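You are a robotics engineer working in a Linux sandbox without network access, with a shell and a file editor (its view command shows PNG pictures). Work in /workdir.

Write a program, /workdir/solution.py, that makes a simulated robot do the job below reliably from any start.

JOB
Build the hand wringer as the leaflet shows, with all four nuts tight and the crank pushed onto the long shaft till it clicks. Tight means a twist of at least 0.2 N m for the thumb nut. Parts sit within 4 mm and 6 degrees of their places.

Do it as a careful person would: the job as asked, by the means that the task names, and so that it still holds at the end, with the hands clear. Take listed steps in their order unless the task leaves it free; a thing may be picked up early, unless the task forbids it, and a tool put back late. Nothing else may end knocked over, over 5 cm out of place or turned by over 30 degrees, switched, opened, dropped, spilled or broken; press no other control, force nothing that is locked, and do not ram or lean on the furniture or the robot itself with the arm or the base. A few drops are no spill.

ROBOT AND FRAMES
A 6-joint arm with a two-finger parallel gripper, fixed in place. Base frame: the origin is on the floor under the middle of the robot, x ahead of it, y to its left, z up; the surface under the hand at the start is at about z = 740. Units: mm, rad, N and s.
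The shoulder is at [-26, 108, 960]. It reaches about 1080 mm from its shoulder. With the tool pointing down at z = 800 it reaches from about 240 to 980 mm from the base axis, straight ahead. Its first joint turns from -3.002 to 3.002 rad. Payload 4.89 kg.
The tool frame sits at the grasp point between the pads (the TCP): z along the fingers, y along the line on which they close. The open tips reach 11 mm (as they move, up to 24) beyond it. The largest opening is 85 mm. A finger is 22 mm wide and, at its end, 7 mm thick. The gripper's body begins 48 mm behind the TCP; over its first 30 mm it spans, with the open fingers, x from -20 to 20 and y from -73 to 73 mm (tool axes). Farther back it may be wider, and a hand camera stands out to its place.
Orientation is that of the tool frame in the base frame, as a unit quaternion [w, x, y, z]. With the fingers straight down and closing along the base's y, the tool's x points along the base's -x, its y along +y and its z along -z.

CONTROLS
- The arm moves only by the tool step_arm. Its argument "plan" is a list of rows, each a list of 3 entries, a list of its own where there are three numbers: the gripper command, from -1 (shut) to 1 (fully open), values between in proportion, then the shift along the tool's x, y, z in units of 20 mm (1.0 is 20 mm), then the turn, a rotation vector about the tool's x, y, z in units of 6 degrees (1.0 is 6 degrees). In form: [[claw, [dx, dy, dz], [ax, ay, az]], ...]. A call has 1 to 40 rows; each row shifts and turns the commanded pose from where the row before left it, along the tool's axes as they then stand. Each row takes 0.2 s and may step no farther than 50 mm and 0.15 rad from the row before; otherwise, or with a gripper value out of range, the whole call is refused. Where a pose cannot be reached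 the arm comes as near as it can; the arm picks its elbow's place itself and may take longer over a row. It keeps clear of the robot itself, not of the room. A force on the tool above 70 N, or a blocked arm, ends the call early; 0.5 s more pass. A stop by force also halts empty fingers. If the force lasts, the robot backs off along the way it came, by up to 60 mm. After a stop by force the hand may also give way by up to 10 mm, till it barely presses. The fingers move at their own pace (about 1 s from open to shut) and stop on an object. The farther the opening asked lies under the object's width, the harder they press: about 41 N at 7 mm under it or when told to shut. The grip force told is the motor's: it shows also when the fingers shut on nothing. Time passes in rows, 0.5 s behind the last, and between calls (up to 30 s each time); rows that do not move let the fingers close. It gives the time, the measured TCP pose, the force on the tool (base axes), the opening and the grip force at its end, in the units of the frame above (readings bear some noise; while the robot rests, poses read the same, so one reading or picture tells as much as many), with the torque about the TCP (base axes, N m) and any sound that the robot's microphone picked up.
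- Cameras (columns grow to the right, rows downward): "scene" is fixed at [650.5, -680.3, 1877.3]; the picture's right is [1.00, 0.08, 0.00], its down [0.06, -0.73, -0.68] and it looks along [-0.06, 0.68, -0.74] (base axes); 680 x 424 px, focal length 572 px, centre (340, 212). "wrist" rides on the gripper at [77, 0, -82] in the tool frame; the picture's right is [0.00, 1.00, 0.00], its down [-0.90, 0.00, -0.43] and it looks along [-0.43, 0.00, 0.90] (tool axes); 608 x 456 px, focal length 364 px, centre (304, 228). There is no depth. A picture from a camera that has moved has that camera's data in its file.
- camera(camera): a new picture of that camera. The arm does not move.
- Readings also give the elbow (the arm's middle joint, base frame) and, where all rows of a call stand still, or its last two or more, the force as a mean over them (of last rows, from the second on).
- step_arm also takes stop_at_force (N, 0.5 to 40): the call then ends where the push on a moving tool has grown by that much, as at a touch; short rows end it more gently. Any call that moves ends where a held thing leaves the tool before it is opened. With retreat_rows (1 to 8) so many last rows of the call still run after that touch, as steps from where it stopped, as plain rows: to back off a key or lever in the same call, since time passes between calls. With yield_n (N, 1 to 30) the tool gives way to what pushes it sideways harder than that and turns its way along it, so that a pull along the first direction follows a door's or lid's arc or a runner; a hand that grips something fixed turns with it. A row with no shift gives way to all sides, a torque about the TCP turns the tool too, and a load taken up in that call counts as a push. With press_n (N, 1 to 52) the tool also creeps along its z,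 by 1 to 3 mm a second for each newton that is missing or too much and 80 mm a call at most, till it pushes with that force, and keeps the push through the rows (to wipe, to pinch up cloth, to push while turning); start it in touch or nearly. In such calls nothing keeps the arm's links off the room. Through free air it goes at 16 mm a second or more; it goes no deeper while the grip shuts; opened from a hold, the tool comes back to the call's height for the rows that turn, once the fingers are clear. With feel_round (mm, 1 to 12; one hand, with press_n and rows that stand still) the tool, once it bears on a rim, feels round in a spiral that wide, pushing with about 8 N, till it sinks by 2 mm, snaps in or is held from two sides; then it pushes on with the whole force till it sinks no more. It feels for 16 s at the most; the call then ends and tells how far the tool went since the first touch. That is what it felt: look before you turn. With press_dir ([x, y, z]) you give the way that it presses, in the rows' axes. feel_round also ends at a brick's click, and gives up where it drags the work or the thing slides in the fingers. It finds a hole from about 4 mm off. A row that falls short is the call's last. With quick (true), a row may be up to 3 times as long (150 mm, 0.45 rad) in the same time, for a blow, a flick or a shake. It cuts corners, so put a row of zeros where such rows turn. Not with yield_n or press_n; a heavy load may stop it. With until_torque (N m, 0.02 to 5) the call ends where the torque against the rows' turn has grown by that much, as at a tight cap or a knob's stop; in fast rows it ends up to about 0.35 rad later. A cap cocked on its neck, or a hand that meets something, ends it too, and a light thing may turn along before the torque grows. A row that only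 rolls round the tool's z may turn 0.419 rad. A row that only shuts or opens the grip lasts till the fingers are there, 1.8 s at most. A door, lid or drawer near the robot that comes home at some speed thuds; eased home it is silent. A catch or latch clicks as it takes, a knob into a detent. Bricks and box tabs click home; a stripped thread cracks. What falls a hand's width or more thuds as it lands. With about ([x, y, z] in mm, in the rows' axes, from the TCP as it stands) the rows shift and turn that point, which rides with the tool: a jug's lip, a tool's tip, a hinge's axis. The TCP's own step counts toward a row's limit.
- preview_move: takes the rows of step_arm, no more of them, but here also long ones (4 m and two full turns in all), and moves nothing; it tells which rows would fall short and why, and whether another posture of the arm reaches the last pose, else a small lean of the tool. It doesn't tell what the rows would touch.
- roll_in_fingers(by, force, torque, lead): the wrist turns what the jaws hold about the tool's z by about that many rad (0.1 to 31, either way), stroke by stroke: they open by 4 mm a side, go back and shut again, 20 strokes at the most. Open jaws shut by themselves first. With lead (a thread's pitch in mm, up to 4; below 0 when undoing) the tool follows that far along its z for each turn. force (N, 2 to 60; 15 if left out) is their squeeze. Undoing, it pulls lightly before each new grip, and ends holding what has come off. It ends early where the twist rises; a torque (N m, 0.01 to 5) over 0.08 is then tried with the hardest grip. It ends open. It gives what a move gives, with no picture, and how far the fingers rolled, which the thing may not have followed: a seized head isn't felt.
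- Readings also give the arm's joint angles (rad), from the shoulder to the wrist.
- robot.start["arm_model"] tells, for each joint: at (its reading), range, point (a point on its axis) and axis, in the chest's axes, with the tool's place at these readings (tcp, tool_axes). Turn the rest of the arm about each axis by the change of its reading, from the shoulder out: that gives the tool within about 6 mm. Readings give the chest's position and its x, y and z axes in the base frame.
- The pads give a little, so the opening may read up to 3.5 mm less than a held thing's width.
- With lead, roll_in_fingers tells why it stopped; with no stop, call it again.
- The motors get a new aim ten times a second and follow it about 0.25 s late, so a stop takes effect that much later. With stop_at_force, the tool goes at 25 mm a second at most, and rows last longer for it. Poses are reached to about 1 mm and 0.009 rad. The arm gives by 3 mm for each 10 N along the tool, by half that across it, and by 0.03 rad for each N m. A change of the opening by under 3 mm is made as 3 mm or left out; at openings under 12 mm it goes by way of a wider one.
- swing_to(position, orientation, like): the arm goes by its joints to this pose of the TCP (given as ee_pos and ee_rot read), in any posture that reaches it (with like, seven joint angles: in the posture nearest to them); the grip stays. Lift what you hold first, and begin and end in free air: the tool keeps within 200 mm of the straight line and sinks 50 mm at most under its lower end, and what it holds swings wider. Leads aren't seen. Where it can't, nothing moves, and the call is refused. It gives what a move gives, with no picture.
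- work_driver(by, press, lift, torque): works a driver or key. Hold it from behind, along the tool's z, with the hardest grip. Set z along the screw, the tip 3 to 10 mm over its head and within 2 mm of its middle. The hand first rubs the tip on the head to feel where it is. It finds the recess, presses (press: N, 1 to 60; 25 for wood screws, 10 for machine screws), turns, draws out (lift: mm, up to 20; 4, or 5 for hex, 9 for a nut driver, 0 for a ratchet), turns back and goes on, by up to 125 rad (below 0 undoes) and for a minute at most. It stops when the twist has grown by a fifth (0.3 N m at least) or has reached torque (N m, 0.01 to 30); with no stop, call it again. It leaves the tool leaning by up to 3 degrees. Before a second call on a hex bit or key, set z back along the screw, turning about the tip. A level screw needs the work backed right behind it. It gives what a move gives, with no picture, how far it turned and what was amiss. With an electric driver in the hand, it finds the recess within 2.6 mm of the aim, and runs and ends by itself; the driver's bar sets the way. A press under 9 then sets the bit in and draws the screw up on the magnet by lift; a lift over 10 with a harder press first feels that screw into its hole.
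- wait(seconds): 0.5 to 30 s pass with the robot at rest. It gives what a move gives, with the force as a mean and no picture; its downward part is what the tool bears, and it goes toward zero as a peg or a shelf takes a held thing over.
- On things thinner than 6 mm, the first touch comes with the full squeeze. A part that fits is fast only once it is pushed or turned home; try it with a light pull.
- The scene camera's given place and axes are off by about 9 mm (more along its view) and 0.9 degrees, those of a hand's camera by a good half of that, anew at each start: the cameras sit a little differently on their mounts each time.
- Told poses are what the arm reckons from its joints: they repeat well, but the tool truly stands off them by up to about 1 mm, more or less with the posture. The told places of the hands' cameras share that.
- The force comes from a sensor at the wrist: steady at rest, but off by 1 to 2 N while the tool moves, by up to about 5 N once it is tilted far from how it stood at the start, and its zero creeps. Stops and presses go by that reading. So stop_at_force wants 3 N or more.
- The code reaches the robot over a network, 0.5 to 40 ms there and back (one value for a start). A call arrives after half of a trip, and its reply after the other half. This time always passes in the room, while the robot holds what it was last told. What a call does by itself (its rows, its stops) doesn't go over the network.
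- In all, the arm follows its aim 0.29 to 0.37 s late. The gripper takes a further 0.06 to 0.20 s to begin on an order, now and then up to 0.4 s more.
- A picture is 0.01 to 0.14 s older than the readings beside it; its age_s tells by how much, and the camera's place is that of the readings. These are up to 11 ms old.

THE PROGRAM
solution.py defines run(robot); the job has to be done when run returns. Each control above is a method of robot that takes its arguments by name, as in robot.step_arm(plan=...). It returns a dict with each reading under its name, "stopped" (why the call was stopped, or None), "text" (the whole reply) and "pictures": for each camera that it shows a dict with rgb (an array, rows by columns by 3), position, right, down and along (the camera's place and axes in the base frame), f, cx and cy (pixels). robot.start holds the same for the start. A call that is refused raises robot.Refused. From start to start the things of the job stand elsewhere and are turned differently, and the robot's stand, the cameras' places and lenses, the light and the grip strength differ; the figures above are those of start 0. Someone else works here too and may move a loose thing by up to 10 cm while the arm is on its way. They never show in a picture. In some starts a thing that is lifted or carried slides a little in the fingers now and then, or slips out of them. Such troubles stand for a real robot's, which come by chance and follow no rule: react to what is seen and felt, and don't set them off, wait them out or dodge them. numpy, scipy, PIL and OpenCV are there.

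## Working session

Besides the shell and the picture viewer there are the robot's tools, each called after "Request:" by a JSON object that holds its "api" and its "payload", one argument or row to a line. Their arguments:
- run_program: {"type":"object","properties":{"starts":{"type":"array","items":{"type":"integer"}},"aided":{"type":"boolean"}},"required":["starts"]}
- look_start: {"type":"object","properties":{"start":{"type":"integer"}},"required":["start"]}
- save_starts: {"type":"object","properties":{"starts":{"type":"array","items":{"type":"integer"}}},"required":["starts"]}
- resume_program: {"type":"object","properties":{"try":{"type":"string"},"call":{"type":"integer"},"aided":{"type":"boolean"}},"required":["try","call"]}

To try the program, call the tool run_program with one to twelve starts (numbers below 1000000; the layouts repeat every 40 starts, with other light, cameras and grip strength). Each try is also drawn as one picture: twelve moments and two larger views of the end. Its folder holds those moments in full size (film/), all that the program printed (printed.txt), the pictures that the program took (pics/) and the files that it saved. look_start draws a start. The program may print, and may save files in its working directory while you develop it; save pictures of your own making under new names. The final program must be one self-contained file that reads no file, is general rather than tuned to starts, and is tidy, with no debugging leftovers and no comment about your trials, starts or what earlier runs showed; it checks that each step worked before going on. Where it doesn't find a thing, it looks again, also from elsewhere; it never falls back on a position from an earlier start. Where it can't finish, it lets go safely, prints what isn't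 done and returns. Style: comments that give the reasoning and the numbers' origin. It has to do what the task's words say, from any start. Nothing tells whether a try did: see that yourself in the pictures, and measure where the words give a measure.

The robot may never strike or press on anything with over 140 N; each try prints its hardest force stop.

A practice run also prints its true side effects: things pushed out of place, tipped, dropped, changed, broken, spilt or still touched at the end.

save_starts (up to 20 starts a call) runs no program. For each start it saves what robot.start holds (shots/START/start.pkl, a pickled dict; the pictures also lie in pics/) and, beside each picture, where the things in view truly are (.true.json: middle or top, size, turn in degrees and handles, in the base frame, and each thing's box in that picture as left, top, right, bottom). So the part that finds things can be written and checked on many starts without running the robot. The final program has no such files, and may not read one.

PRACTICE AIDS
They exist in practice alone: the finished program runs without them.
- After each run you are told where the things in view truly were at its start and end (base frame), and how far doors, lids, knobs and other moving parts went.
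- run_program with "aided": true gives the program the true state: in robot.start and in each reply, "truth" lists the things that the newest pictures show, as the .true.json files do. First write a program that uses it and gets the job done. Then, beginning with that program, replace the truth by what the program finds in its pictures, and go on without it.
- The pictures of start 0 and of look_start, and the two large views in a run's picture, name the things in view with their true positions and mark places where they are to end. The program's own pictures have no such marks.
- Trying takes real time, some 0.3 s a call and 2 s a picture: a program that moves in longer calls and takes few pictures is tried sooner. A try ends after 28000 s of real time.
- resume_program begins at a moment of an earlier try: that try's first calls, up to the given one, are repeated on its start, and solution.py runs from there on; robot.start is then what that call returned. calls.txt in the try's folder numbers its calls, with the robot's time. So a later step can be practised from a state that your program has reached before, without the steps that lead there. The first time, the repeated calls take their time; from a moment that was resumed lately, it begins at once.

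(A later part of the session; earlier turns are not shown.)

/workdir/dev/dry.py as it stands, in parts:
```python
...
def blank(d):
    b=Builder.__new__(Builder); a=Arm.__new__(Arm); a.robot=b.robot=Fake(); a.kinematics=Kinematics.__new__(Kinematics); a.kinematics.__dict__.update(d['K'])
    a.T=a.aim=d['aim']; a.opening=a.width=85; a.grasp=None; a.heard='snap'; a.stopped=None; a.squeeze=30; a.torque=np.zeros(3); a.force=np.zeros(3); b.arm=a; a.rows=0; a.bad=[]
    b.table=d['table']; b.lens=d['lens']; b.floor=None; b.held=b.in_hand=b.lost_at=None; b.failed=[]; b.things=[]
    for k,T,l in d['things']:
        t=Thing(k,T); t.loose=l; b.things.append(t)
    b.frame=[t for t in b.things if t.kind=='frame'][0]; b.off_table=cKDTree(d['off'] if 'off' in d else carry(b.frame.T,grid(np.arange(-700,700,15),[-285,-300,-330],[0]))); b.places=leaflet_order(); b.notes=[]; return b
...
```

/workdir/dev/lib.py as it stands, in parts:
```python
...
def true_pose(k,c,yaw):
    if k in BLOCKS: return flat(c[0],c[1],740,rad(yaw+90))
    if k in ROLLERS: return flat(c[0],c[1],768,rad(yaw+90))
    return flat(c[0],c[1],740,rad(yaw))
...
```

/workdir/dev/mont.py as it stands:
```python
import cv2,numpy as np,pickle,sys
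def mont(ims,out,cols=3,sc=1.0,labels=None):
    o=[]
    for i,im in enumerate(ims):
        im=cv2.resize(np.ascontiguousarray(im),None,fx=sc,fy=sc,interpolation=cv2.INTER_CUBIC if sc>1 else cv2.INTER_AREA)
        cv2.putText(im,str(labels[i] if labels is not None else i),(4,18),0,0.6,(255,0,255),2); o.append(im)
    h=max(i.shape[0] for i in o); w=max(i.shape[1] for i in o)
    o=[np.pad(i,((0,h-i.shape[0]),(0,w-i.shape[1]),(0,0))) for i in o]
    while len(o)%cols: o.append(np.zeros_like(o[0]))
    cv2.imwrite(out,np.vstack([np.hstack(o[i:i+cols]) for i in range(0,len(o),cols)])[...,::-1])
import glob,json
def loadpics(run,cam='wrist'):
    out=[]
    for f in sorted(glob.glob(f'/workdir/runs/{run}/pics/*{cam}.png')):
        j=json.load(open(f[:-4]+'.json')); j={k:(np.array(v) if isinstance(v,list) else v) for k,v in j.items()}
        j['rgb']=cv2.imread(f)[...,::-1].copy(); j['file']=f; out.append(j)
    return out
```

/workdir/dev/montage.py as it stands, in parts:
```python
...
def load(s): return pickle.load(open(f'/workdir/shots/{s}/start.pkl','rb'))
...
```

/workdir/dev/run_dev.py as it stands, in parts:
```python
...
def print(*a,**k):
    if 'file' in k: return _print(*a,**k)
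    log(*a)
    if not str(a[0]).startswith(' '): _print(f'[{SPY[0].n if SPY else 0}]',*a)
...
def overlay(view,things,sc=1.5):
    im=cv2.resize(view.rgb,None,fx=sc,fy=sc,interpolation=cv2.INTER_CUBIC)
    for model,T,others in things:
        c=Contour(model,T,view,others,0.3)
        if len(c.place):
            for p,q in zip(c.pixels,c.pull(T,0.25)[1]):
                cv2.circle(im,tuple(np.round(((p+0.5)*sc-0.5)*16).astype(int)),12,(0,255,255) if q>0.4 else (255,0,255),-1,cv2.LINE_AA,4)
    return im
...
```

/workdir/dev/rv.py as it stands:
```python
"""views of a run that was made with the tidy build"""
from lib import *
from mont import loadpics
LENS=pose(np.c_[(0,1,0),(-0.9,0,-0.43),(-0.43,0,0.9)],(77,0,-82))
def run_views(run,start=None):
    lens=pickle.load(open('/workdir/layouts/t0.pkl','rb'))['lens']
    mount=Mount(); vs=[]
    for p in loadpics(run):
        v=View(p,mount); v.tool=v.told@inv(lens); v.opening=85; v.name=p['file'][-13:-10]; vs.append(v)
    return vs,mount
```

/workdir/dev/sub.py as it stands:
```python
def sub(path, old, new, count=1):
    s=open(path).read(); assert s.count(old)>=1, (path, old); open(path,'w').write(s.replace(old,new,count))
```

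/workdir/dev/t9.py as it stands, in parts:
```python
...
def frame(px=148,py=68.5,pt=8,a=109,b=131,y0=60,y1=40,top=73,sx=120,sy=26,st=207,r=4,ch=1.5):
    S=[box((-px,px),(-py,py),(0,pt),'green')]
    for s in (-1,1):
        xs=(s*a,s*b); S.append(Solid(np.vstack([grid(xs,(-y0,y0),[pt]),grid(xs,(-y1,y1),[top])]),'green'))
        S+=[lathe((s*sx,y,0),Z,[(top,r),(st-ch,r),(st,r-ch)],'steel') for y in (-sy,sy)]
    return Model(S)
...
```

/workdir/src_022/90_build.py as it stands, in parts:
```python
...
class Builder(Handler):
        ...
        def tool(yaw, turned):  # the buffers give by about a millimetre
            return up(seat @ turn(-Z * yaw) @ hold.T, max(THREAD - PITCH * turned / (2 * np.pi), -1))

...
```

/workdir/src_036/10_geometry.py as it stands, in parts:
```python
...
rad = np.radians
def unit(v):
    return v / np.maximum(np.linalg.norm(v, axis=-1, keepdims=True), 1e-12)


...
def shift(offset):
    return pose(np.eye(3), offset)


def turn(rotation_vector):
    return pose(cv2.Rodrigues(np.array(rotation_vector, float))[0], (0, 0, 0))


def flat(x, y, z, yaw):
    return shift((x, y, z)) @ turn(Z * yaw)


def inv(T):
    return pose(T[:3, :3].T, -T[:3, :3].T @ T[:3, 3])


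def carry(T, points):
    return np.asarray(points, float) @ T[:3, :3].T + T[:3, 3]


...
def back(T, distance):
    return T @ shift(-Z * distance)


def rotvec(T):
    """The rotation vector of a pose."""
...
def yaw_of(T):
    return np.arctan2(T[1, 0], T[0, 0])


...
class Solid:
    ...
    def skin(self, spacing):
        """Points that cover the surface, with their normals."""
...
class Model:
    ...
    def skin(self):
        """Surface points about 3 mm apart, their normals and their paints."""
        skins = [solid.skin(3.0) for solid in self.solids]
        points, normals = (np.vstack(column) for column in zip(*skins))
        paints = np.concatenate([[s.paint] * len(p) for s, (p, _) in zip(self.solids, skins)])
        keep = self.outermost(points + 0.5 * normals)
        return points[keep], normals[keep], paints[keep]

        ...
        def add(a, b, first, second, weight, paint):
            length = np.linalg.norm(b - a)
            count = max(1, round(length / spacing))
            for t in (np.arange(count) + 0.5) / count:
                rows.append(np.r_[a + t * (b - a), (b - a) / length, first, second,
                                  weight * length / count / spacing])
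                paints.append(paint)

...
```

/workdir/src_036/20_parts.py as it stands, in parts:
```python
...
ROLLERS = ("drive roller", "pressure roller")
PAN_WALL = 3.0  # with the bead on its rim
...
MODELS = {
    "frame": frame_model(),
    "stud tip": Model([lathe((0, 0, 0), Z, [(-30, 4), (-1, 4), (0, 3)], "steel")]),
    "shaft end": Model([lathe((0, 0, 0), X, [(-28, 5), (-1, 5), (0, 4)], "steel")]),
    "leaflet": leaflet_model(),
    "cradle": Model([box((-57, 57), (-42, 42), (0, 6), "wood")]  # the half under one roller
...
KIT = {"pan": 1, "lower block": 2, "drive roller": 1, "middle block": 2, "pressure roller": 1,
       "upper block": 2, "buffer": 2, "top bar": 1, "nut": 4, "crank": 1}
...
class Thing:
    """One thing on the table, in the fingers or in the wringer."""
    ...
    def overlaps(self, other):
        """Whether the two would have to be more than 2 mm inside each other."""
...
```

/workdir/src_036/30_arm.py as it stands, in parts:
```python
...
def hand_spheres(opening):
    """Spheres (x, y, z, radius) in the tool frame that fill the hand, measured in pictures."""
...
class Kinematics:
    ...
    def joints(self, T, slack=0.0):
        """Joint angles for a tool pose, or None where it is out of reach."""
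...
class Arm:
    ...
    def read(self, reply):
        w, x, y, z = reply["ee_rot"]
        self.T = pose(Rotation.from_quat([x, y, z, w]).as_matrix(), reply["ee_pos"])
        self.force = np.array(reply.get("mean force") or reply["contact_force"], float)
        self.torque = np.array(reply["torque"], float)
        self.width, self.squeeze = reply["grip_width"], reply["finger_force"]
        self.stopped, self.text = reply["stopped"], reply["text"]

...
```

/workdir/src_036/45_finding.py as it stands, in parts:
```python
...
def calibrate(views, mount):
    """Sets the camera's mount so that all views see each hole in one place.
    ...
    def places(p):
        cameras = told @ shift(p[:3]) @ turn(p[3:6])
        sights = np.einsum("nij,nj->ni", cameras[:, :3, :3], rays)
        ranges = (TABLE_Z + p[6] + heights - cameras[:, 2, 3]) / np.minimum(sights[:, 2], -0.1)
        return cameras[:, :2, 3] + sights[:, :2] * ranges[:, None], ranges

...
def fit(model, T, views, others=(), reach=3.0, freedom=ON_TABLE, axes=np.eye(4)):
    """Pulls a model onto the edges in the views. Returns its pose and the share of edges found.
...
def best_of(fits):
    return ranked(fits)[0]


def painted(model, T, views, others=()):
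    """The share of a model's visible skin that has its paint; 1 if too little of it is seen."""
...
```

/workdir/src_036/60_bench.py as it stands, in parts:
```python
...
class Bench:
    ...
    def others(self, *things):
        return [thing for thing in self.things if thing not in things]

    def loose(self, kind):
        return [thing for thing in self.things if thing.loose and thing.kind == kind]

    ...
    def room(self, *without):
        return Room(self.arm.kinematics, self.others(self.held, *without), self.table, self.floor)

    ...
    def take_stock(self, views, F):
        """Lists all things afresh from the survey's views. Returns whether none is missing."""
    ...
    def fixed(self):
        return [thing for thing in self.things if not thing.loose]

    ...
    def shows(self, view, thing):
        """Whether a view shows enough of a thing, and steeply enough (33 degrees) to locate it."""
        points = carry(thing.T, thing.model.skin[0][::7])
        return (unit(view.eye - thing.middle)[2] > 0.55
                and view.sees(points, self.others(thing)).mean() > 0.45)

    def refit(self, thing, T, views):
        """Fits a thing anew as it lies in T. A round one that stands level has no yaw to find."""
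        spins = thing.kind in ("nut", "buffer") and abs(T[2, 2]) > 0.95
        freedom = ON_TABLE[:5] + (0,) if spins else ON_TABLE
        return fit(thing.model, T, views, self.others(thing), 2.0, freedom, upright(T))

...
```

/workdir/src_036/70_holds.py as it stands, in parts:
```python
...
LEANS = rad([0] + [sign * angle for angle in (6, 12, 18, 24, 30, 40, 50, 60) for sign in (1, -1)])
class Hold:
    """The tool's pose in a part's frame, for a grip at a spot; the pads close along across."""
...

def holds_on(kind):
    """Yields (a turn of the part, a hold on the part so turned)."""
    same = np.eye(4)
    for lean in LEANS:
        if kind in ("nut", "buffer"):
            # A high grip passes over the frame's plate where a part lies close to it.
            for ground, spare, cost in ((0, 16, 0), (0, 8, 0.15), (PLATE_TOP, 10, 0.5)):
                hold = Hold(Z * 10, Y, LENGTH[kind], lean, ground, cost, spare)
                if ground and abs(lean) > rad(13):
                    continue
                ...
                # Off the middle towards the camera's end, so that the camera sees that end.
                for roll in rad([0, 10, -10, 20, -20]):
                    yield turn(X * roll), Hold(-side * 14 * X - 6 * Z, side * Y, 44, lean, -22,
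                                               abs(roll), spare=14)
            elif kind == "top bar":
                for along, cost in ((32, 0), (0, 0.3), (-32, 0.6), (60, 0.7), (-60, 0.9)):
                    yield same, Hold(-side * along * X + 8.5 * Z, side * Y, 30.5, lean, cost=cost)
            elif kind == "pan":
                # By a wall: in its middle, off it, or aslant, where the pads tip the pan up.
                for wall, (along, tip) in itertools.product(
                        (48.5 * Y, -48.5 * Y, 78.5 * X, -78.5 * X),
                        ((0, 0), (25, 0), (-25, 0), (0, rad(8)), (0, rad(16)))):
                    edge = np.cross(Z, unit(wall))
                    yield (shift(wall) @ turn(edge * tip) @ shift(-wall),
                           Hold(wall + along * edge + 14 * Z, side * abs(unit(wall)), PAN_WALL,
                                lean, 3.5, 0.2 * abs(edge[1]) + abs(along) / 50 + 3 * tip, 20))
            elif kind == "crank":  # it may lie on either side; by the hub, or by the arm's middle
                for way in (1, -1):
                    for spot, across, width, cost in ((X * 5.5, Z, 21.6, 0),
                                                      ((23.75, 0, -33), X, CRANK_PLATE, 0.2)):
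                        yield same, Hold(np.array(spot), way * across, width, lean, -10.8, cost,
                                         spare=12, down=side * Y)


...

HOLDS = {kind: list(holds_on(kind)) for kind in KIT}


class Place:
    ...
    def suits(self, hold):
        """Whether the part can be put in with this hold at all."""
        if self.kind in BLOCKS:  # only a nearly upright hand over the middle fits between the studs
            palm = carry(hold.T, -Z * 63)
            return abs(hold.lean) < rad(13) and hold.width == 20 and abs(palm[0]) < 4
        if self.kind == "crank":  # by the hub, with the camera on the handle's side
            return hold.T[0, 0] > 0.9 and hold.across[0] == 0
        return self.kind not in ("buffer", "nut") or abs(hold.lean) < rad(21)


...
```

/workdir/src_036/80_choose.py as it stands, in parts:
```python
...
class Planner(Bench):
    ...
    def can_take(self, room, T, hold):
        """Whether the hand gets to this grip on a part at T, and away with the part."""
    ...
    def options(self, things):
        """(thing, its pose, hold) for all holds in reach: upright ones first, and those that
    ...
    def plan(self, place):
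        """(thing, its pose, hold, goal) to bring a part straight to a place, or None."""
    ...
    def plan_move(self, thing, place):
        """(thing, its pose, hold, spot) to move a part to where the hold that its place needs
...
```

View /workdir/view/a.png

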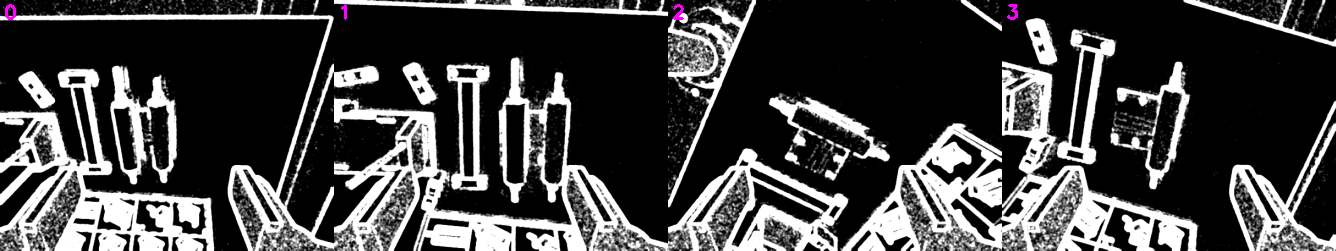

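```bash
cd /workdir/dev && export OMP_NUM_THREADS=1 OPENBLAS_NUM_THREADS=1 && cat > t54.py <<'E'
from rv import *
vs,mount=run_views('036_start152')
table,mis=calibrate(vs[:9],mount)
b=Bench.__new__(Bench); b.table=table; b.held=None
ok=b.take_stock(vs[:9],flat(685,-250,table,rad(-90)))
T=true_pose('pressure roller',(661,157),-87); th=b.loose('pressure roller')[0]
print(np.round(carry(inv(T),th.T[:3,3]),1),np.degrees(yaw_of(inv(T)@th.T)))
ims=[];lab=[]
for v in vs[9:23]:
    if b.shows(v,th):
        T2,sc=b.refit(th,th.T,[v]); print(v.name,round(sc,2),round(painted(th.model,T2,[v],b.others(th)),2),np.round(carry(inv(T),T2[:3,3]),1))
for v in vs[17:23]: ims.append(overlay(v,[th],1)); lab.append(v.name)
mont(ims,'/workdir/view/a.png',3,0.7,lab)
E
python t54.py; sed -n 95,125p ../runs/036_start152/calls.txt | tr '\n' ';'
```

```text
[-0.6  4.1 -0.6] -3.1719860458081928
117 0.43 0.97 [-1.3  1.2 -0.6]
138 0.83 0.92 [-0.9  0.7 -0.6]
140 0.72 0.96 [-0.9  1.5 -0.6]
95 216.1 s step_arm;96 217.9 s step_arm;97 219.1 s step_arm;98 221.6 s step_arm;99 231.5 s step_arm;100 233.0 s step_arm;101 233.0 s camera;102 234.9 s step_arm;103 241.1 s step_arm;104 244.1 s step_arm;105 245.3 s step_arm;106 246.3 s step_arm;107 249.7 s step_arm;108 249.8 s camera;109 257.0 s step_arm;110 257.0 s camera;111 260.9 s step_arm;112 260.9 s camera;113 265.0 s step_arm;114 265.0 s camera;115 276.7 s step_arm;116 276.7 s camera;117 280.0 s step_arm;118 280.0 s camera;119 283.4 s step_arm;120 283.5 s camera;121 287.1 s step_arm;122 287.1 s camera;123 292.0 s step_arm;124 292.0 s camera;125 298.3 s step_arm;
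```

View /workdir/view/a.png

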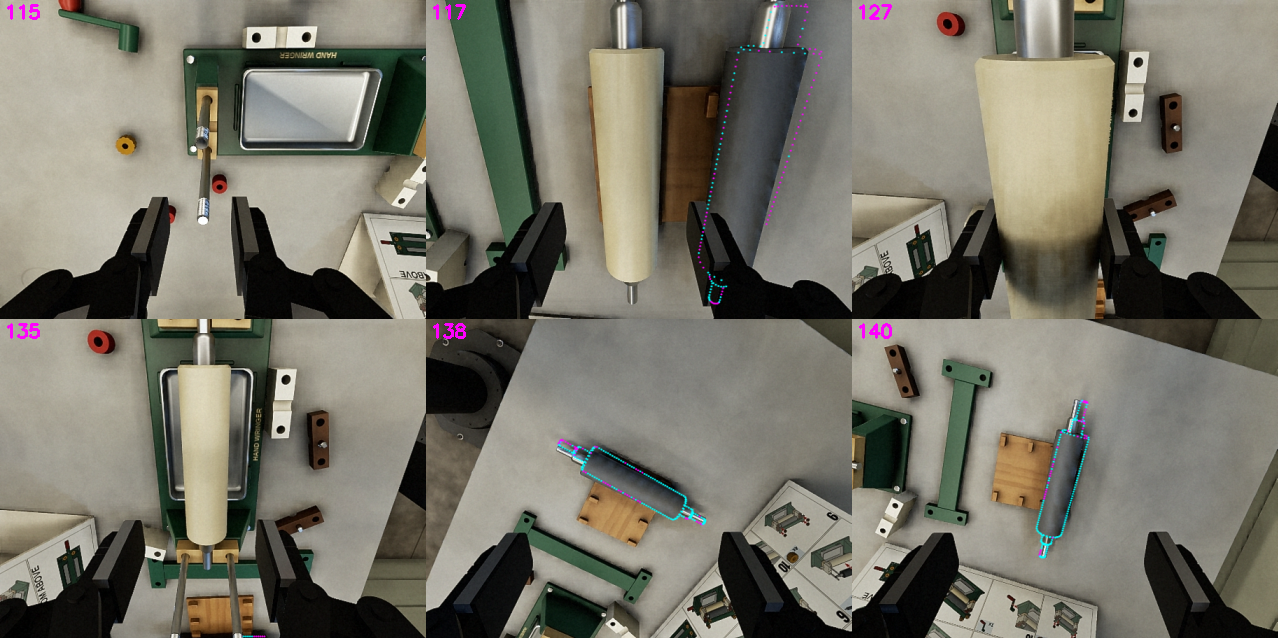

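```bash
cd /workdir/dev && export OMP_NUM_THREADS=1 OPENBLAS_NUM_THREADS=1 && cat > t55.py <<'E'
from rv import *
vs,mount=run_views('036_start157')
table,mis=calibrate(vs[:9],mount); print(table,mis)
b=Bench.__new__(Bench); b.table=table; b.held=None
ok=b.take_stock(vs[:9],flat(731,520,table,rad(-45))); print(ok)
th=b.loose('pan')[0]; print('survey',th.T[:3,3],np.degrees(yaw_of(th.T)))
ims=[];lab=[]
for v in vs:
    best=best_of(fit(th.model,flat(x,y,table,rad(a)),[v],b.fixed(),5) for x,y,a in [(1035,405,160),(1108,407,148)]+[(1035+t*73,405,160-12*t) for t in (0.2,0.4,0.6,0.8)])
    print(v.name,np.round(best[0][:3,3],1),round(np.degrees(yaw_of(best[0])),1),round(best[1],2),'tool',np.round(v.tool[:3,3]),'z',np.round(v.tool[:3,2],2))
    if v.name in('026','037','039','042','065','075'): 
        t=Thing('pan',best[0]); ims.append(overlay(v,[t],1)); lab.append(v.name)
mont(ims,'/workdir/view/a.png',3,0.7,lab)
E
python t55.py
```

```text
739.652634881839 0.29571192608789265
True
survey [1033.    403.39  739.65] -19.841999210239344
000 [1033.   404.1  739.7] 160.6 0.73 tool [ 482.  121. 1108.] z [ 0.  0. -1.]
002 [1031.9  403.8  739.7] 160.2 0.55 tool [ 713.  393. 1062.] z [-0.13 -0.13 -0.98]
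005 [1035.   405.   739.7] 160.0 0.0 tool [ 475.  622. 1061.] z [-0.13 -0.13 -0.98]
007 [1035.   405.   739.7] 160.0 0.0 tool [ 533.  536. 1062.] z [-0.16  0.09 -0.98]
010 [1035.   405.   739.7] 160.0 0.0 tool [ 665.  660. 1058.] z [ 0.12  0.12 -0.99]
012 [1031.6  404.6  739.7] 158.3 0.62 tool [ 759.  458. 1048.] z [-0.01 -0.   -1.  ]
015 [1035.   402.9  739.7] 159.8 0.66 tool [ 870.   80. 1048.] z [-0.01 -0.01 -1.  ]
017 [1035.5  402.5  739.7] 159.7 0.67 tool [ 930.  143. 1057.] z [ 0.23  0.23 -0.94]
019 [1035.   402.4  739.7] 160.2 0.65 tool [ 882.  182. 1048.] z [-0.   -0.01 -1.  ]
022 [1035.2  405.1  739.7] 160.2 0.71 tool [980. 340. 840.] z [ 0.38  0.14 -0.91]
026 [1035.8  404.4  739.7] 159.8 0.72 tool [929. 340. 818.] z [ 0.27  0.72 -0.64]
037 [1088.9  391.9  739.7] 155.4 0.43 tool [ 901.  362. 1002.] z [ 0.16  0.05 -0.99]
039 [1089.9  391.6  739.7] 155.4 0.43 tool [ 905.  350. 1002.] z [ 0.15  0.06 -0.99]
042 [1082.5  389.8  739.7] 160.0 0.46 tool [937. 249. 973.] z [ 0.18  0.28 -0.94]
045 [1072.6  393.6  739.7] 162.3 0.53 tool [ 689.  407. 1062.] z [-0.13 -0.13 -0.98]
047 [1035.   405.   739.7] 160.0 0.0 tool [ 455.  639. 1062.] z [-0.13 -0.13 -0.98]
050 [1035.   405.   739.7] 160.0 0.0 tool [ 511.  552. 1062.] z [-0.16  0.09 -0.98]
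052 [1035.   405.   739.7] 160.0 0.0 tool [ 646.  674. 1057.] z [ 0.12  0.12 -0.99]
055 [1089.   390.4  739.7] 160.1 0.71 tool [ 686.  540. 1025.] z [ 0.16 -0.04 -0.99]
057 [1087.5  388.4  739.7] 159.8 0.67 tool [ 840.   92. 1048.] z [-0.01 -0.01 -1.  ]
060 [1082.6  390.   739.7] 159.8 0.5 tool [948. 198. 993.] z [ 0.24  0.24 -0.94]
062 [1080.8  390.6  739.7] 160.8 0.52 tool [ 902.  123. 1025.] z [ 0.02  0.16 -0.99]
065 [1089.6  390.1  739.7] 158.8 0.59 tool [982. 324. 818.] z [ 0.26  0.72 -0.64]
075 [1105.1  406.   739.7] 147.9 0.6 tool [ 885.  443. 1001.] z [ 0.32 -0.09 -0.94]
077 [1104.9  406.   739.7] 147.8 0.56 tool [918. 324. 973.] z [ 0.31  0.11 -0.94]
079 [1107.5  404.1  739.7] 147.0 0.61 tool [ 970.  213. 1001.] z [ 0.19  0.27 -0.94]
082 [1108.6  406.6  739.7] 148.0 0.71 tool [987. 365. 818.] z [ 0.41  0.65 -0.64]
085 [1104.6  405.7  739.7] 148.0 0.58 tool [930. 355. 973.] z [ 0.32  0.09 -0.94]
087 [1104.7  405.8  739.7] 147.8 0.55 tool [936. 340. 973.] z [ 0.31  0.12 -0.94]
089 [1104.7  405.4  739.7] 147.9 0.55 tool [943. 325. 972.] z [ 0.3   0.15 -0.94]
092 [1104.8  405.9  739.7] 147.9 0.57 tool [935. 357. 973.] z [ 0.32  0.1  -0.94]
094 [1104.6  405.8  739.7] 147.8 0.55 tool [940. 341. 972.] z [ 0.31  0.12 -0.94]
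096 [1104.6  405.6  739.7] 147.8 0.54 tool [946. 328. 972.] z [ 0.3   0.15 -0.94]
```

View /workdir/view/a.png

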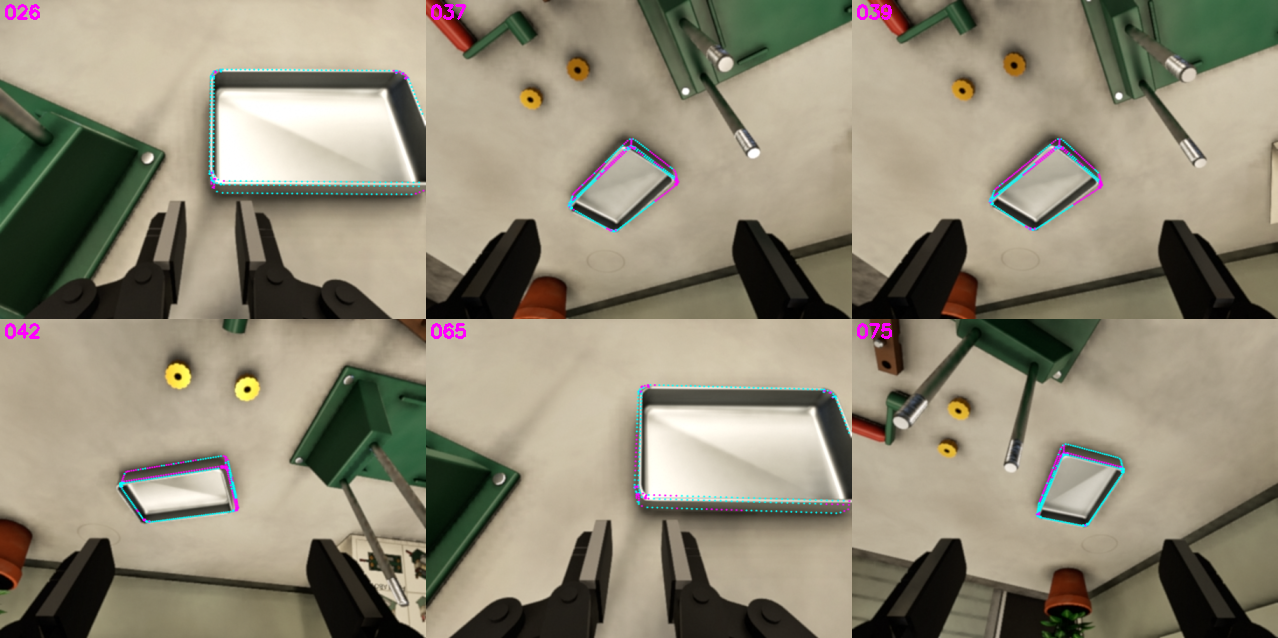

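```bash
cd /workdir/dev && export OMP_NUM_THREADS=1 OPENBLAS_NUM_THREADS=1 && cat jit.py | head -30; cat > t56.py <<'E'
from lib import *
import collections
for kind in KIT:
    t=time.process_time()
    tree=cKDTree(MODELS['open pan' if kind=='pan' else kind].skin[0]); bad=collections.Counter(); n=0; seen=set()
    for turned,hold in HOLDS[kind]:
        if id(hold) in seen: continue
        seen.add(id(hold)); sp=hand_spheres(round(hold.opening)); n+=1
        g=min((tree.query(carry(turned@back(hold.T,d),sp[:,:3]),distance_upper_bound=50)[0]-sp[:,3]).min() for d in (0,15,35))
        if g<1: bad[(round(abs(np.degrees(hold.lean))),round(hold.width),round(hold.cost-abs(hold.lean),2),round(g))]+=1
    print(kind,n,sum(bad.values()),round(time.process_time()-t,1),sorted(bad.items())[:40])
E
python t56.py
```

```text
"""dry runs with parts shoved about at random, and tumbled"""
from dry import *
def prep(seed):
    def f(b):
        g=np.random.default_rng(seed); loose=[t for t in b.things if t.loose and t.kind not in ROLLERS]; b.log=[]
        for t in g.choice(loose,4,replace=False):
            for _ in range(100):
                a=g.uniform(0,6.28); r=g.uniform(30,100); rest=np.eye(4)
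                T=shift(t.T[:3,3]+r*np.array([np.cos(a),np.sin(a),0]))@turn(Z*g.uniform(-.5,.5))@pose(t.T[:3,:3],(0,0,0))
                if t.kind in TUMBLES and g.random()<0.4: tilt=g.choice(TUMBLES[t.kind]); T=T@lying(t.kind,tilt)
                P=carry(T,t.model.skin[0]); room=b.room(t)
                if room.tree.query(P)[0].min()>5 and carry(inv(b.frame.T),P)[:,1].min()>-260 and np.linalg.norm((T[:3,3]-b.arm.kinematics.base)[:2])<1000 and not any(Thing(t.kind,T).overlaps(o) for o in b.others(t)):
                    t.T=T; 
                    if t.tumbled: b.notes.append(f'<{t.kind} {np.degrees(tilt):.0f} at {np.round((inv(b.frame.T)@T)[:2,3])}>')
                    break
    return f
if __name__=='__main__':
  for s in map(int,sys.argv[1:]):
    dry(pickle.load(open(f'/workdir/layouts/t{s%40}.pkl','rb')),s,prep(s))
pan 680 48 0.6 [((40, 3, np.float64(0.7), 1), 8), ((50, 3, np.float64(0.7), -2), 4), ((50, 3, np.float64(0.7), -1), 4), ((60, 3, np.float64(0.2), -2), 4), ((60, 3, np.float64(0.2), -1), 4), ((60, 3, np.float64(0.5), 1), 8), ((60, 3, np.float64(0.62), 1), 8), ((60, 3, np.float64(0.7), -3), 8)]
lower block 884 8 0.2 [((60, 20, np.float64(2.08), 0), 8)]
drive roller 170 30 0.5 [((50, 44, np.float64(0.0), -12), 1), ((50, 44, np.float64(0.0), 1), 1), ((50, 44, np.float64(0.17), -13), 1), ((50, 44, np.float64(0.17), -12), 1), ((50, 44, np.float64(0.17), 1), 2), ((50, 44, np.float64(0.35), -12), 2), ((50, 44, np.float64(0.35), 1), 2), ((60, 44, np.float64(0.0), -8), 2), ((60, 44, np.float64(0.0), -7), 1), ((60, 44, np.float64(0.0), -5), 1), ((60, 44, np.float64(0.17), -8), 6), ((60, 44, np.float64(0.17), -5), 1), ((60, 44, np.float64(0.17), -4), 1), ((60, 44, np.float64(0.35), -8), 6), ((60, 44, np.float64(0.35), -5), 1), ((60, 44, np.float64(0.35), -4), 1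)]
middle block 884 32 0.2 [((50, 20, np.float64(1.24), 0), 8), ((50, 20, np.float64(2.08), -5), 4), ((50, 20, np.float64(2.08), -4), 4), ((60, 20, np.float64(1.24), -5), 8), ((60, 20, np.float64(2.08), -6), 4), ((60, 20, np.float64(2.08), -5), 4)]
pressure roller 170 30 0.5 [((50, 44, np.float64(0.0), 1), 2), ((50, 44, np.float64(0.17), 1), 4), ((50, 44, np.float64(0.35), 1), 4), ((60, 44, np.float64(0.0), -8), 1), ((60, 44, np.float64(0.0), -7), 1), ((60, 44, np.float64(0.0), -5), 2), ((60, 44, np.float64(0.17), -8), 4), ((60, 44, np.float64(0.17), -5), 1), ((60, 44, np.float64(0.17), -4), 3), ((60, 44, np.float64(0.35), -8), 4), ((60, 44, np.float64(0.35), -5), 1), ((60, 44, np.float64(0.35), -4), 3)]
upper block 1088 8 0.5 [((60, 20, np.float64(2.08), 0), 8)]
buffer 39 0 0.0 []
top bar 170 12 0.1 [((50, 30, np.float64(0.3), 0), 2), ((50, 30, np.float64(0.6), -4), 2), ((50, 30, np.float64(0.9), -4), 2), ((60, 30, np.float64(0.3), -9), 2), ((60, 30, np.float64(0.6), -12), 2), ((60, 30, np.float64(0.9), -12), 2)]
nut 39 0 0.0 []
crank 136 26 0.1 [((24, 22, np.float64(0.0), 0), 2), ((30, 22, np.float64(0.0), 0), 4), ((40, 22, np.float64(0.0), -2), 2), ((40, 22, np.float64(0.0), -1), 2), ((50, 22, np.float64(0.0), -3), 4), ((60, 6, np.float64(0.2), -3), 8), ((60, 22, np.float64(0.0), -3), 4)]
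```

```bash
cd /workdir/dev && export OMP_NUM_THREADS=1 OPENBLAS_NUM_THREADS=1 && python - <<'E'
from sub import sub
sub('../src/70_holds.py','''HOLDS = {kind: list(holds_on(kind)) for kind in KIT}
''','''def workable_holds(kind):
    """The holds that the open hand gets to without running into the part itself. The pan is so
    light that a brush pushes it away unfelt, so its walls get 2 mm of room."""
    model, margin = (MODELS["open pan"], 2) if kind == "pan" else (MODELS[kind], -0.5)
    skin = cKDTree(model.skin[0])

    def clearance(T, opening):
        centres, radii = np.hsplit(hand_spheres(round(opening)), [3])
        return (skin.query(carry(T, centres), distance_upper_bound=50)[0] - radii[:, 0]).min()

    return [(turned, hold) for turned, hold in holds_on(kind)
            if all(clearance(turned @ back(hold.T, d), hold.opening) > margin for d in (0, 15, 35))]


HOLDS = {kind: workable_holds(kind) for kind in KIT}
''')
E
cat > t57.py <<'E'
"""can a part that was moved still be taken?"""
from dry import *
import collections
tot=collections.Counter(); bad=collections.Counter(); CASES=[]
for s in map(int,sys.argv[2:]):
    d=pickle.load(open(f'../layouts/t{s}.pkl','rb')); b=blank(d); g=np.random.default_rng(s)
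    for i,t in enumerate(b.things):
        if not t.loose or t.kind in ROLLERS: continue
        T0=t.T; room=b.room(t)
        for k in range(24 if t.kind=='pan' else 4):
            a=g.uniform(0,6.28); r=g.uniform(40,100); T=shift(r*np.array([np.cos(a),np.sin(a),0]))@T0
            P=carry(T,t.model.skin[0]); t.T=T
            if room.tree.query(P)[0].min()>5 and carry(inv(b.frame.T),P)[:,1].min()>-260 and not any(t.overlaps(o) for o in b.others(t)):
                tot[t.kind]+=1
                if not any(b.can_take(room,TT,h) for _,TT,h in b.options([t])):
                    bad[t.kind]+=1; CASES.append((s,i,T)); print(s,t.kind,np.round(carry(inv(b.frame.T),T[:3,3])[:2]),'dist',round(np.linalg.norm((T[:3,3]-b.arm.kinematics.base)[:2])),'from',round(np.linalg.norm((T0[:3,3]-b.arm.kinematics.base)[:2])),'opts',len(b.options([t])),flush=True)
        t.T=T0
print({k:(bad[k],tot[k]) for k in tot}); pickle.dump(CASES,open(sys.argv[1],'wb'))
E
(python t57.py far1.pkl $(seq 0 19) > /tmp/a.txt 2>&1 & python t57.py far2.pkl $(seq 20 39) > /tmp/b.txt 2>&1; wait; cat /tmp/a.txt /tmp/b.txt)
```

```text
0 middle block [-11. 271.] dist 975 from 922 opts 232
3 pan [309. 271.] dist 1096 from 1034 opts 10
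5 crank [273.  97.] dist 884 from 856 opts 32
10 pan [262. 287.] dist 1113 from 1031 opts 0
10 nut [191. 180.] dist 994 from 922 opts 132
12 upper block [ 47. 231.] dist 979 from 950 opts 114
13 buffer [ 30. 229.] dist 1073 from 1002 opts 14
13 buffer [ 83. 180.] dist 1028 from 1002 opts 68
15 pan [201. 255.] dist 1068 from 1021 opts 38
15 pan [190. 238.] dist 1049 from 1021 opts 62
15 pan [173. 240.] dist 1048 from 1021 opts 60
15 pan [169. 241.] dist 1048 from 1021 opts 60
18 pan [369. 192.] dist 1093 from 1012 opts 2
18 pan [406. 193.] dist 1111 from 1012 opts 0
{'lower block': (0, 40), 'middle block': (1, 51), 'upper block': (1, 79), 'buffer': (2, 101), 'pan': (8, 371), 'nut': (1, 217), 'crank': (1, 66), 'top bar': (0, 18)}
20 pan [ 12. 206.] dist 1049 from 1004 opts 41
20 pan [ 18. 214.] dist 1057 from 1004 opts 25
20 pan [ -8. 215.] dist 1059 from 1004 opts 19
20 pan [  3. 167.] dist 1011 from 1004 opts 110
20 pan [ 87. 215.] dist 1058 from 1004 opts 30
20 pan [ 37. 205.] dist 1047 from 1004 opts 40
20 pan [ 21. 207.] dist 1050 from 1004 opts 37
20 pan [-20. 209.] dist 1054 from 1004 opts 29
20 pan [105. 221.] dist 1065 from 1004 opts 24
20 pan [-31. 195.] dist 1041 from 1004 opts 50
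21 buffer [106. 222.] dist 1000 from 959 opts 112
22 pan [214. 281.] dist 1090 from 1007 opts 14
22 pan [243. 274.] dist 1094 from 1007 opts 12
26 pan [356. 236.] dist 1128 from 1061 opts 0
26 pan [302. 270.] dist 1139 from 1061 opts 0
26 pan [346. 224.] dist 1113 from 1061 opts 0
29 upper block [162. 135.] dist 1017 from 977 opts 81
29 pan [290. 182.] dist 1101 from 1032 opts 0
29 pan [356. 185.] dist 1129 from 1032 opts 0
29 pan [372. 155.] dist 1108 from 1032 opts 0
36 pan [163. 265.] dist 1082 from 1034 opts 15
37 pan [211. 178.] dist 1085 from 1056 opts 24
37 pan [181. 177.] dist 1074 from 1056 opts 40
37 pan [256. 232.] dist 1151 from 1056 opts 0
37 pan [182. 184.] dist 1081 from 1056 opts 30
37 pan [221. 173.] dist 1084 from 1056 opts 24
37 pan [212. 186.] dist 1093 from 1056 opts 14
37 pan [214. 173.] dist 1081 from 1056 opts 32
37 nut [175.  46.] dist 948 from 910 opts 278
{'lower block': (0, 56), 'middle block': (0, 61), 'upper block': (1, 56), 'buffer': (1, 95), 'top bar': (0, 21), 'pan': (26, 389), 'nut': (1, 194), 'crank': (0, 48)}
```

```bash
cd /workdir/dev && export OMP_NUM_THREADS=1 OPENBLAS_NUM_THREADS=1 && cat > t58.py <<'E'
from dry import *
import lib
C=[c for f in ('far1.pkl','far2.pkl') for c in pickle.load(open(f,'rb'))]
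C.append((37,None,flat(1089,390,740,rad(160))))
skin=cKDTree(MODELS['open pan'].skin[0])
def ok(turned,hold):
    c,r=np.hsplit(hand_spheres(round(hold.opening)),[3])
    return all((skin.query(carry(turned@back(hold.T,d),c),distance_upper_bound=50)[0]-r[:,0]).min()>2 for d in (0,15,35))
H=[]
for wall,half in ((48.5*Y,78.5),(-48.5*Y,78.5),(78.5*X,48.5),(-78.5*X,48.5)):
    edge=np.cross(Z,unit(wall))
    for along,tip,skew,lean,side,z in itertools.product((0,25,-25,50,-50),(0,8,16,24),(0,12,-12,24,-24),LEANS,(1,-1),(14,19)):
        if abs(along)>half-20: continue
        spot=wall+along*edge
        turned=shift(spot)@turn(Z*rad(skew))@turn(edge*rad(tip))@shift(-spot)
        H.append((turned,Hold(spot+z*Z,side*abs(unit(wall)),PAN_WALL,lean,3.5,0,20+abs(skew)/3),(along,tip,skew,round(np.degrees(lean)),z)))
print(len(H))
for s,i,T in C[int(sys.argv[1])::2]:
    b=blank(pickle.load(open(f'../layouts/t{s}.pkl','rb'))); t=b.things[i] if i is not None else b.loose('pan')[0]
    if t.kind!='pan': continue
    t.T=T; room=b.room(t); good=[]
    for turned,h,key in sorted(H,key=lambda x:x[2][1]+abs(x[2][2])+abs(x[2][0])/10+x[2][4]/10):
        if b.arm.kinematics.joints(T@turned@h.T) is not None and ok(turned,h) and b.can_take(room,T@turned,h):
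            good.append(key)
            if len(good)>2: break
    print(s,np.round(carry(inv(b.frame.T),T[:3,3])[:2]),round(np.linalg.norm((T[:3,3]-b.arm.kinematics.base)[:2])),good,flush=True)
E
(python t58.py 0 > /tmp/a.txt 2>&1 & python t58.py 1 > /tmp/b.txt 2>&1; wait; cat /tmp/a.txt /tmp/b.txt)
```

```text
21760
15 [201. 255.] 1068 [(0, 0, 12, 40, 14), (0, 0, 12, -40, 14), (0, 0, 12, 50, 14)]
15 [173. 240.] 1048 [(0, 0, 12, 50, 14), (0, 0, 12, -50, 14), (0, 0, 12, 50, 19)]
18 [369. 192.] 1093 [(25, 0, 12, 40, 14), (25, 0, 12, -40, 14), (25, 0, 12, 40, 19)]
20 [ 12. 206.] 1049 [(25, 8, 24, 50, 14), (25, 8, 24, 50, 19)]
20 [ -8. 215.] 1059 []
20 [ 87. 215.] 1058 [(-25, 8, -12, 40, 14), (-25, 8, -12, -40, 14), (25, 8, 12, 40, 14)]
20 [ 21. 207.] 1050 []
20 [105. 221.] 1065 [(25, 8, 0, 40, 19), (25, 8, 0, -40, 19), (25, 16, 12, 40, 14)]
22 [243. 274.] 1094 [(25, 16, 0, 40, 14), (25, 16, 0, -40, 14), (25, 16, 0, 50, 14)]
26 [302. 270.] 1139 [(25, 16, -12, 40, 19), (25, 16, -12, -40, 19), (-50, 16, 12, 40, 14)]
29 [356. 185.] 1129 []
36 [163. 265.] 1082 [(50, 16, 0, 24, 14), (50, 16, 0, -24, 14), (50, 16, 0, 30, 14)]
37 [181. 177.] 1074 [(-25, 16, -12, 30, 14), (-25, 16, -12, 30, 19), (-25, 8, -24, 30, 14)]
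37 [182. 184.] 1081 [(-25, 16, -12, 30, 14), (-25, 16, -12, 30, 19)]
37 [212. 186.] 1093 [(25, 16, 24, 50, 14), (25, 16, 24, -50, 14), (25, 16, 24, 50, 19)]
21760
3 [309. 271.] 1096 [(-25, 8, 0, 30, 14), (-25, 8, 0, -30, 14), (-25, 8, 0, 30, 19)]
10 [262. 287.] 1113 [(-50, 0, 0, -40, 14), (-50, 0, 0, -40, 19), (-50, 8, 0, -50, 19)]
15 [190. 238.] 1049 [(0, 0, 12, 50, 14), (0, 0, 12, -50, 14), (0, 0, 12, 50, 19)]
15 [169. 241.] 1048 [(0, 0, 12, 50, 14), (0, 0, 12, -50, 14), (0, 0, 12, 50, 19)]
18 [406. 193.] 1111 [(25, 16, 12, 50, 19), (25, 16, 12, -50, 19), (25, 16, 24, 50, 14)]
20 [ 18. 214.] 1057 []
20 [  3. 167.] 1011 [(25, 8, 0, 12, 14), (25, 8, 0, -12, 14), (-25, 8, 0, 18, 19)]
20 [ 37. 205.] 1047 [(0, 0, 12, 50, 14), (0, 0, 12, -50, 14), (0, 0, 12, 50, 19)]
20 [-20. 209.] 1054 []
20 [-31. 195.] 1041 [(25, 0, 24, 50, 19), (25, 0, 24, -50, 19), (-50, 16, -24, 0, 19)]
22 [214. 281.] 1090 [(50, 8, 0, 50, 14), (50, 8, 0, -50, 14), (50, 8, 0, 50, 19)]
26 [356. 236.] 1128 [(-50, 16, 0, 40, 14), (-50, 16, 0, -40, 14), (-50, 16, 0, 50, 14)]
26 [346. 224.] 1113 [(-25, 0, 12, -50, 14), (-25, 0, 12, -50, 19), (-50, 0, 12, -40, 14)]
29 [290. 182.] 1101 [(-25, 8, 0, -40, 19), (-25, 16, 0, -40, 14), (-25, 16, 0, -40, 19)]
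29 [372. 155.] 1108 [(-25, 16, -12, 50, 19), (-25, 16, -12, -50, 19), (-25, 16, -24, 50, 14)]
37 [211. 178.] 1085 [(25, 16, 24, 50, 14), (25, 16, 24, -50, 14), (-25, 16, 24, 24, 19)]
37 [256. 232.] 1151 []
37 [221. 173.] 1084 [(25, 16, 24, 40, 14), (25, 16, 24, -40, 14), (25, 16, 24, 50, 14)]
37 [214. 173.] 1081 [(25, 16, 24, 50, 14), (25, 16, 24, -50, 14), (-25, 16, 24, 24, 19)]
37 [293. 162.] 1100 [(0, 8, 0, 40, 14), (0, 8, 0, -40, 14), (0, 8, 0, 50, 14)]
```

```bash
cd /workdir/dev && export OMP_NUM_THREADS=1 OPENBLAS_NUM_THREADS=1 && python - <<'E'
from sub import sub
p='../src/70_holds.py'
s=open(p).read()
a=s.index("                # By a wall: in its middle, off it"); b=s.index('            elif kind == "crank":  # it may lie')
s=s[:a]+'''                yield from wall_holds(lean, side)
'''+s[b:]
s=s.replace('''def holds_on(kind):
''','''def wall_holds(lean, side):
    """Yields (a turn of the pan, a hold) by a wall: in its middle or off it, and square or aslant,
    where the pads tip the pan up and turn it as they shut."""
    for wall, along, tip, skew in itertools.product(
            (48.5 * Y, -48.5 * Y, 78.5 * X, -78.5 * X), (0, 25, -25, 50, -50), rad([0, 8, 16]),
            rad([0, 12, -12, 24, -24])):
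        edge, short = np.cross(Z, unit(wall)), abs(unit(wall)[0])
        spot, cost = wall + along * edge, 0.2 * short + abs(along) / 50 + 3 * tip + 4 * abs(skew)
        if not (short and abs(along) > 25):
            yield (shift(spot) @ turn(Z * skew) @ turn(edge * tip) @ shift(-spot),
                   Hold(spot + 14 * Z, side * abs(unit(wall)), PAN_WALL, lean, 3.5, cost,
                        spare=20 + 20 * abs(skew)))


def holds_on(kind):
''')
s=s.replace('''        if self.kind == "crank":  # by the hub, with''','''        if self.kind == "pan":  # the odder holds only serve to fetch it from afar
            return hold.cost - abs(hold.lean) < 0.8
        if self.kind == "crank":  # by the hub, with''')
open(p,'w').write(s)
E
cat > t59.py <<'E'
from dry import *
for s in map(int,sys.argv[1:]):
    b=blank(pickle.load(open(f'../layouts/t{s}.pkl','rb'))); t=time.process_time(); place=b.places[0]
    p=b.plan(place); mv=p is None
    if mv: p=b.plan_move(b.loose('pan')[0],place)
    th,T,h,_=p; d=rotvec(inv(th.T)@T)
    print(s,'MOVE' if mv else '','lean',round(np.degrees(h.lean)),'cost',round(h.cost-abs(h.lean),2),'turn',np.round(np.degrees(d)),round(time.process_time()-t,1),flush=True)
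E
time python -c "from lib import *; print({k:len(v) for k,v in HOLDS.items()})"
(python t59.py $(seq 0 19) > /tmp/a.txt 2>&1 & python t59.py $(seq 20 39) > /tmp/b.txt 2>&1; wait; cat /tmp/a.txt /tmp/b.txt)
```

```text
{'pan': 6774, 'lower block': 884, 'drive roller': 145, 'middle block': 860, 'pressure roller': 150, 'upper block': 1088, 'buffer': 936, 'top bar': 160, 'nut': 936, 'crank': 116}
0  lean 0 cost 0.0 turn [0. 0. 0.] 0.8
1  lean 0 cost 0.0 turn [0. 0. 0.] 0.2
2  lean 0 cost 0.0 turn [0. 0. 0.] 0.2
3  lean 18 cost 0.42 turn [ 8. -0. -0.] 0.2
4  lean 0 cost 0.0 turn [0. 0. 0.] 0.3
5  lean -6 cost 0.0 turn [0. 0. 0.] 0.2
6  lean -6 cost 0.0 turn [0. 0. 0.] 0.2
7  lean 0 cost 0.0 turn [0. 0. 0.] 0.2
8 MOVE lean -24 cost 0.2 turn [0. 0. 0.] 2.1
9  lean -6 cost 0.0 turn [0. 0. 0.] 0.2
10 MOVE lean -30 cost 0.0 turn [0. 0. 0.] 2.1
11  lean 0 cost 0.0 turn [0. 0. 0.] 0.2
12  lean 0 cost 0.0 turn [0. 0. 0.] 0.2
13  lean 12 cost 0.42 turn [8. 0. 0.] 0.2
14  lean 0 cost 0.0 turn [0. 0. 0.] 0.2
15 MOVE lean -30 cost 0.2 turn [0. 0. 0.] 1.8
16  lean -24 cost 0.5 turn [0. 0. 0.] 0.5
17  lean -6 cost 0.0 turn [0. 0. 0.] 0.2
18  lean 12 cost 0.42 turn [8. 0. 0.] 0.2
19  lean 0 cost 0.0 turn [0. 0. 0.] 0.2
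20  lean -6 cost 0.42 turn [8. 0. 0.] 0.8
21  lean -24 cost 0.5 turn [0. 0. 0.] 0.4
22  lean -6 cost 0.42 turn [-8. -0.  0.] 0.2
23  lean -6 cost 0.0 turn [0. 0. 0.] 0.2
24  lean 0 cost 0.0 turn [0. 0. 0.] 0.2
25  lean -6 cost 0.0 turn [0. 0. 0.] 0.2
26 MOVE lean -40 cost 0.2 turn [0. 0. 0.] 2.0
27  lean 0 cost 0.0 turn [0. 0. 0.] 0.2
28  lean 0 cost 0.0 turn [0. 0. 0.] 0.2
29 MOVE lean -30 cost 0.2 turn [0. 0. 0.] 2.0
30  lean 12 cost 0.42 turn [ 8. -0.  0.] 0.2
31  lean 0 cost 0.0 turn [0. 0. 0.] 0.2
32  lean -6 cost 0.0 turn [0. 0. 0.] 0.2
33  lean 0 cost 0.0 turn [0. 0. 0.] 0.2
34  lean 0 cost 0.0 turn [0. 0. 0.] 0.2
35  lean -6 cost 0.0 turn [0. 0. 0.] 0.2
36 MOVE lean -24 cost 0.42 turn [ 8.  0. -0.] 1.8
37 MOVE lean -30 cost 0.2 turn [0. 0. 0.] 2.1
38  lean 0 cost 0.0 turn [0. 0. 0.] 0.2
39  lean 0 cost 0.0 turn [0. 0. 0.] 0.2
real	0m9.726s
user	0m9.664s
sys	0m0.060s
```

```bash
cd /workdir/dev && export OMP_NUM_THREADS=1 OPENBLAS_NUM_THREADS=1 && cat mklayouts.py | head -40; python - <<'E'
import pickle,numpy as np
d=pickle.load(open('../layouts/t32.pkl','rb'))
print([(k,np.round(T[:3,3]).tolist()) for k,T,l in d['things']][:8])
E
ls ../runs | awk -F_ '{c[$1]=c[$1]" "substr($2,6)} END{for(k in c) print k":"c[k]}' | sort | tail -22
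```

```text
from lib import *
for s in map(int,sys.argv[1:]):
    st=pickle.load(open(f'/workdir/shots/{s}/start.pkl','rb'))
    class R: start=st
    b=Bench(R); v=View(st['pictures']['scene']); j=next(truth(s))
    key='box'; j['things']=[t for t in j['things'] if key in t]
    P=np.array([t['centre'] for t in j['things']]); U=np.array([np.reshape(t[key],(2,2)).mean(0) for t in j['things']])-0.5
    def res(p):
        v.mount.error=shift(p[:3])@turn(p[3:]); return np.r_[(v.project(P)[0]-U).ravel(),p[:3]/9,p[3:]/0.015]
    r=least_squares(res,np.zeros(6),loss='soft_l1',x_scale=[9,9,9,.01,.01,.01]); res(r.x)
    th=[]
    for k,c,y in true_things(s):
        T=true_pose(k,c,y)
        if k in ROLLERS: T=flat(c[0],c[1],768,rad(y-90))@shift(X*-13.5*(k=='drive roller'))
        th.append(Thing(k,T))
    m=MODELS['frame']
    c=sweep(probes_of(m,np.eye(4)),[v],th,(flat(550,0,740,0),450,900),ALL_ROUND[:45],2,cell=6.0)
    F,fs=best_of(fit(m,T,[v],th,8,axes=upright(T)) for T,_ in c); F=b.facing_robot(F); b.frame=Thing('frame',F); th.append(b.frame)
    m=MODELS['crank']
    c=[(T@rest,sc) for rest in rests('crank',False) for T,sc in sweep(probes_of(m,rest),[v],th,b.work_area(),ALL_ROUND,2)]
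    C,cs=best_of((lambda f:(f[0],f[1]+sc))(fit(m,T,[v],th,6,axes=upright(T))) for T,sc in c); th.append(Thing('crank',C))
    th+=[Thing("cradle",flat(*t.T[:2,3],740,yaw_of(t.T))) for t in th if t.kind in ROLLERS]
    hull=np.vstack([carry(t.T,t.model.corners)[:,:2] for t in th])
    m=MODELS['leaflet']
    c=sweep(leaflet_probes(),[v],th,(F@shift((-50,240,0)),550,170),rad(np.arange(-45,46,2)),12)
    L,ls=best_of(fit(m,T,[v],th,14,axes=upright(T)) for T,_ in c)
    if ls>0.5: th.append(Thing('leaflet',L))
    pickle.dump(dict(things=[(t.kind,t.T,t.loose) for t in th],table=740.,hull=hull,lens=b.lens,K=b.arm.kinematics.__dict__,aim=b.arm.T),open(f'/workdir/layouts/t{s}.pkl','wb'))
    print(f'{s}: {fs:.2f} {cs:.2f} {ls:.2f} out {np.linalg.norm((F[:3,3]-b.arm.kinematics.base)[:2]):.0f}',end=' | ',flush=True)
[('lower block', [449.0, -366.0, 740.0]), ('middle block', [781.0, -97.0, 740.0]), ('upper block', [544.0, -243.0, 740.0]), ('buffer', [799.0, -354.0, 740.0]), ('lower block', [532.0, -360.0, 740.0]), ('middle block', [604.0, -292.0, 740.0]), ('upper block', [554.0, -118.0, 740.0]), ('buffer', [855.0, -434.0, 740.0])]
015: 4
016: 4
017: 4
018: 4
019: 4
020: 4
021: 4
022: 1 2 3 7
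023: 45 53 56 57 58 61 62 66 69 70 76 77
024: 5
025: 5
026: 101 109 110 116 52 93 96 98
027: 1 12 7
028: 121 124 127 130 133 136
029: 101
030: 109
031: 116
032: 116
033: 116
034: 116
035: 140 141 142 143 144 145 146 147
036: 148 149 150 151 152 153 154 155 156 157
```

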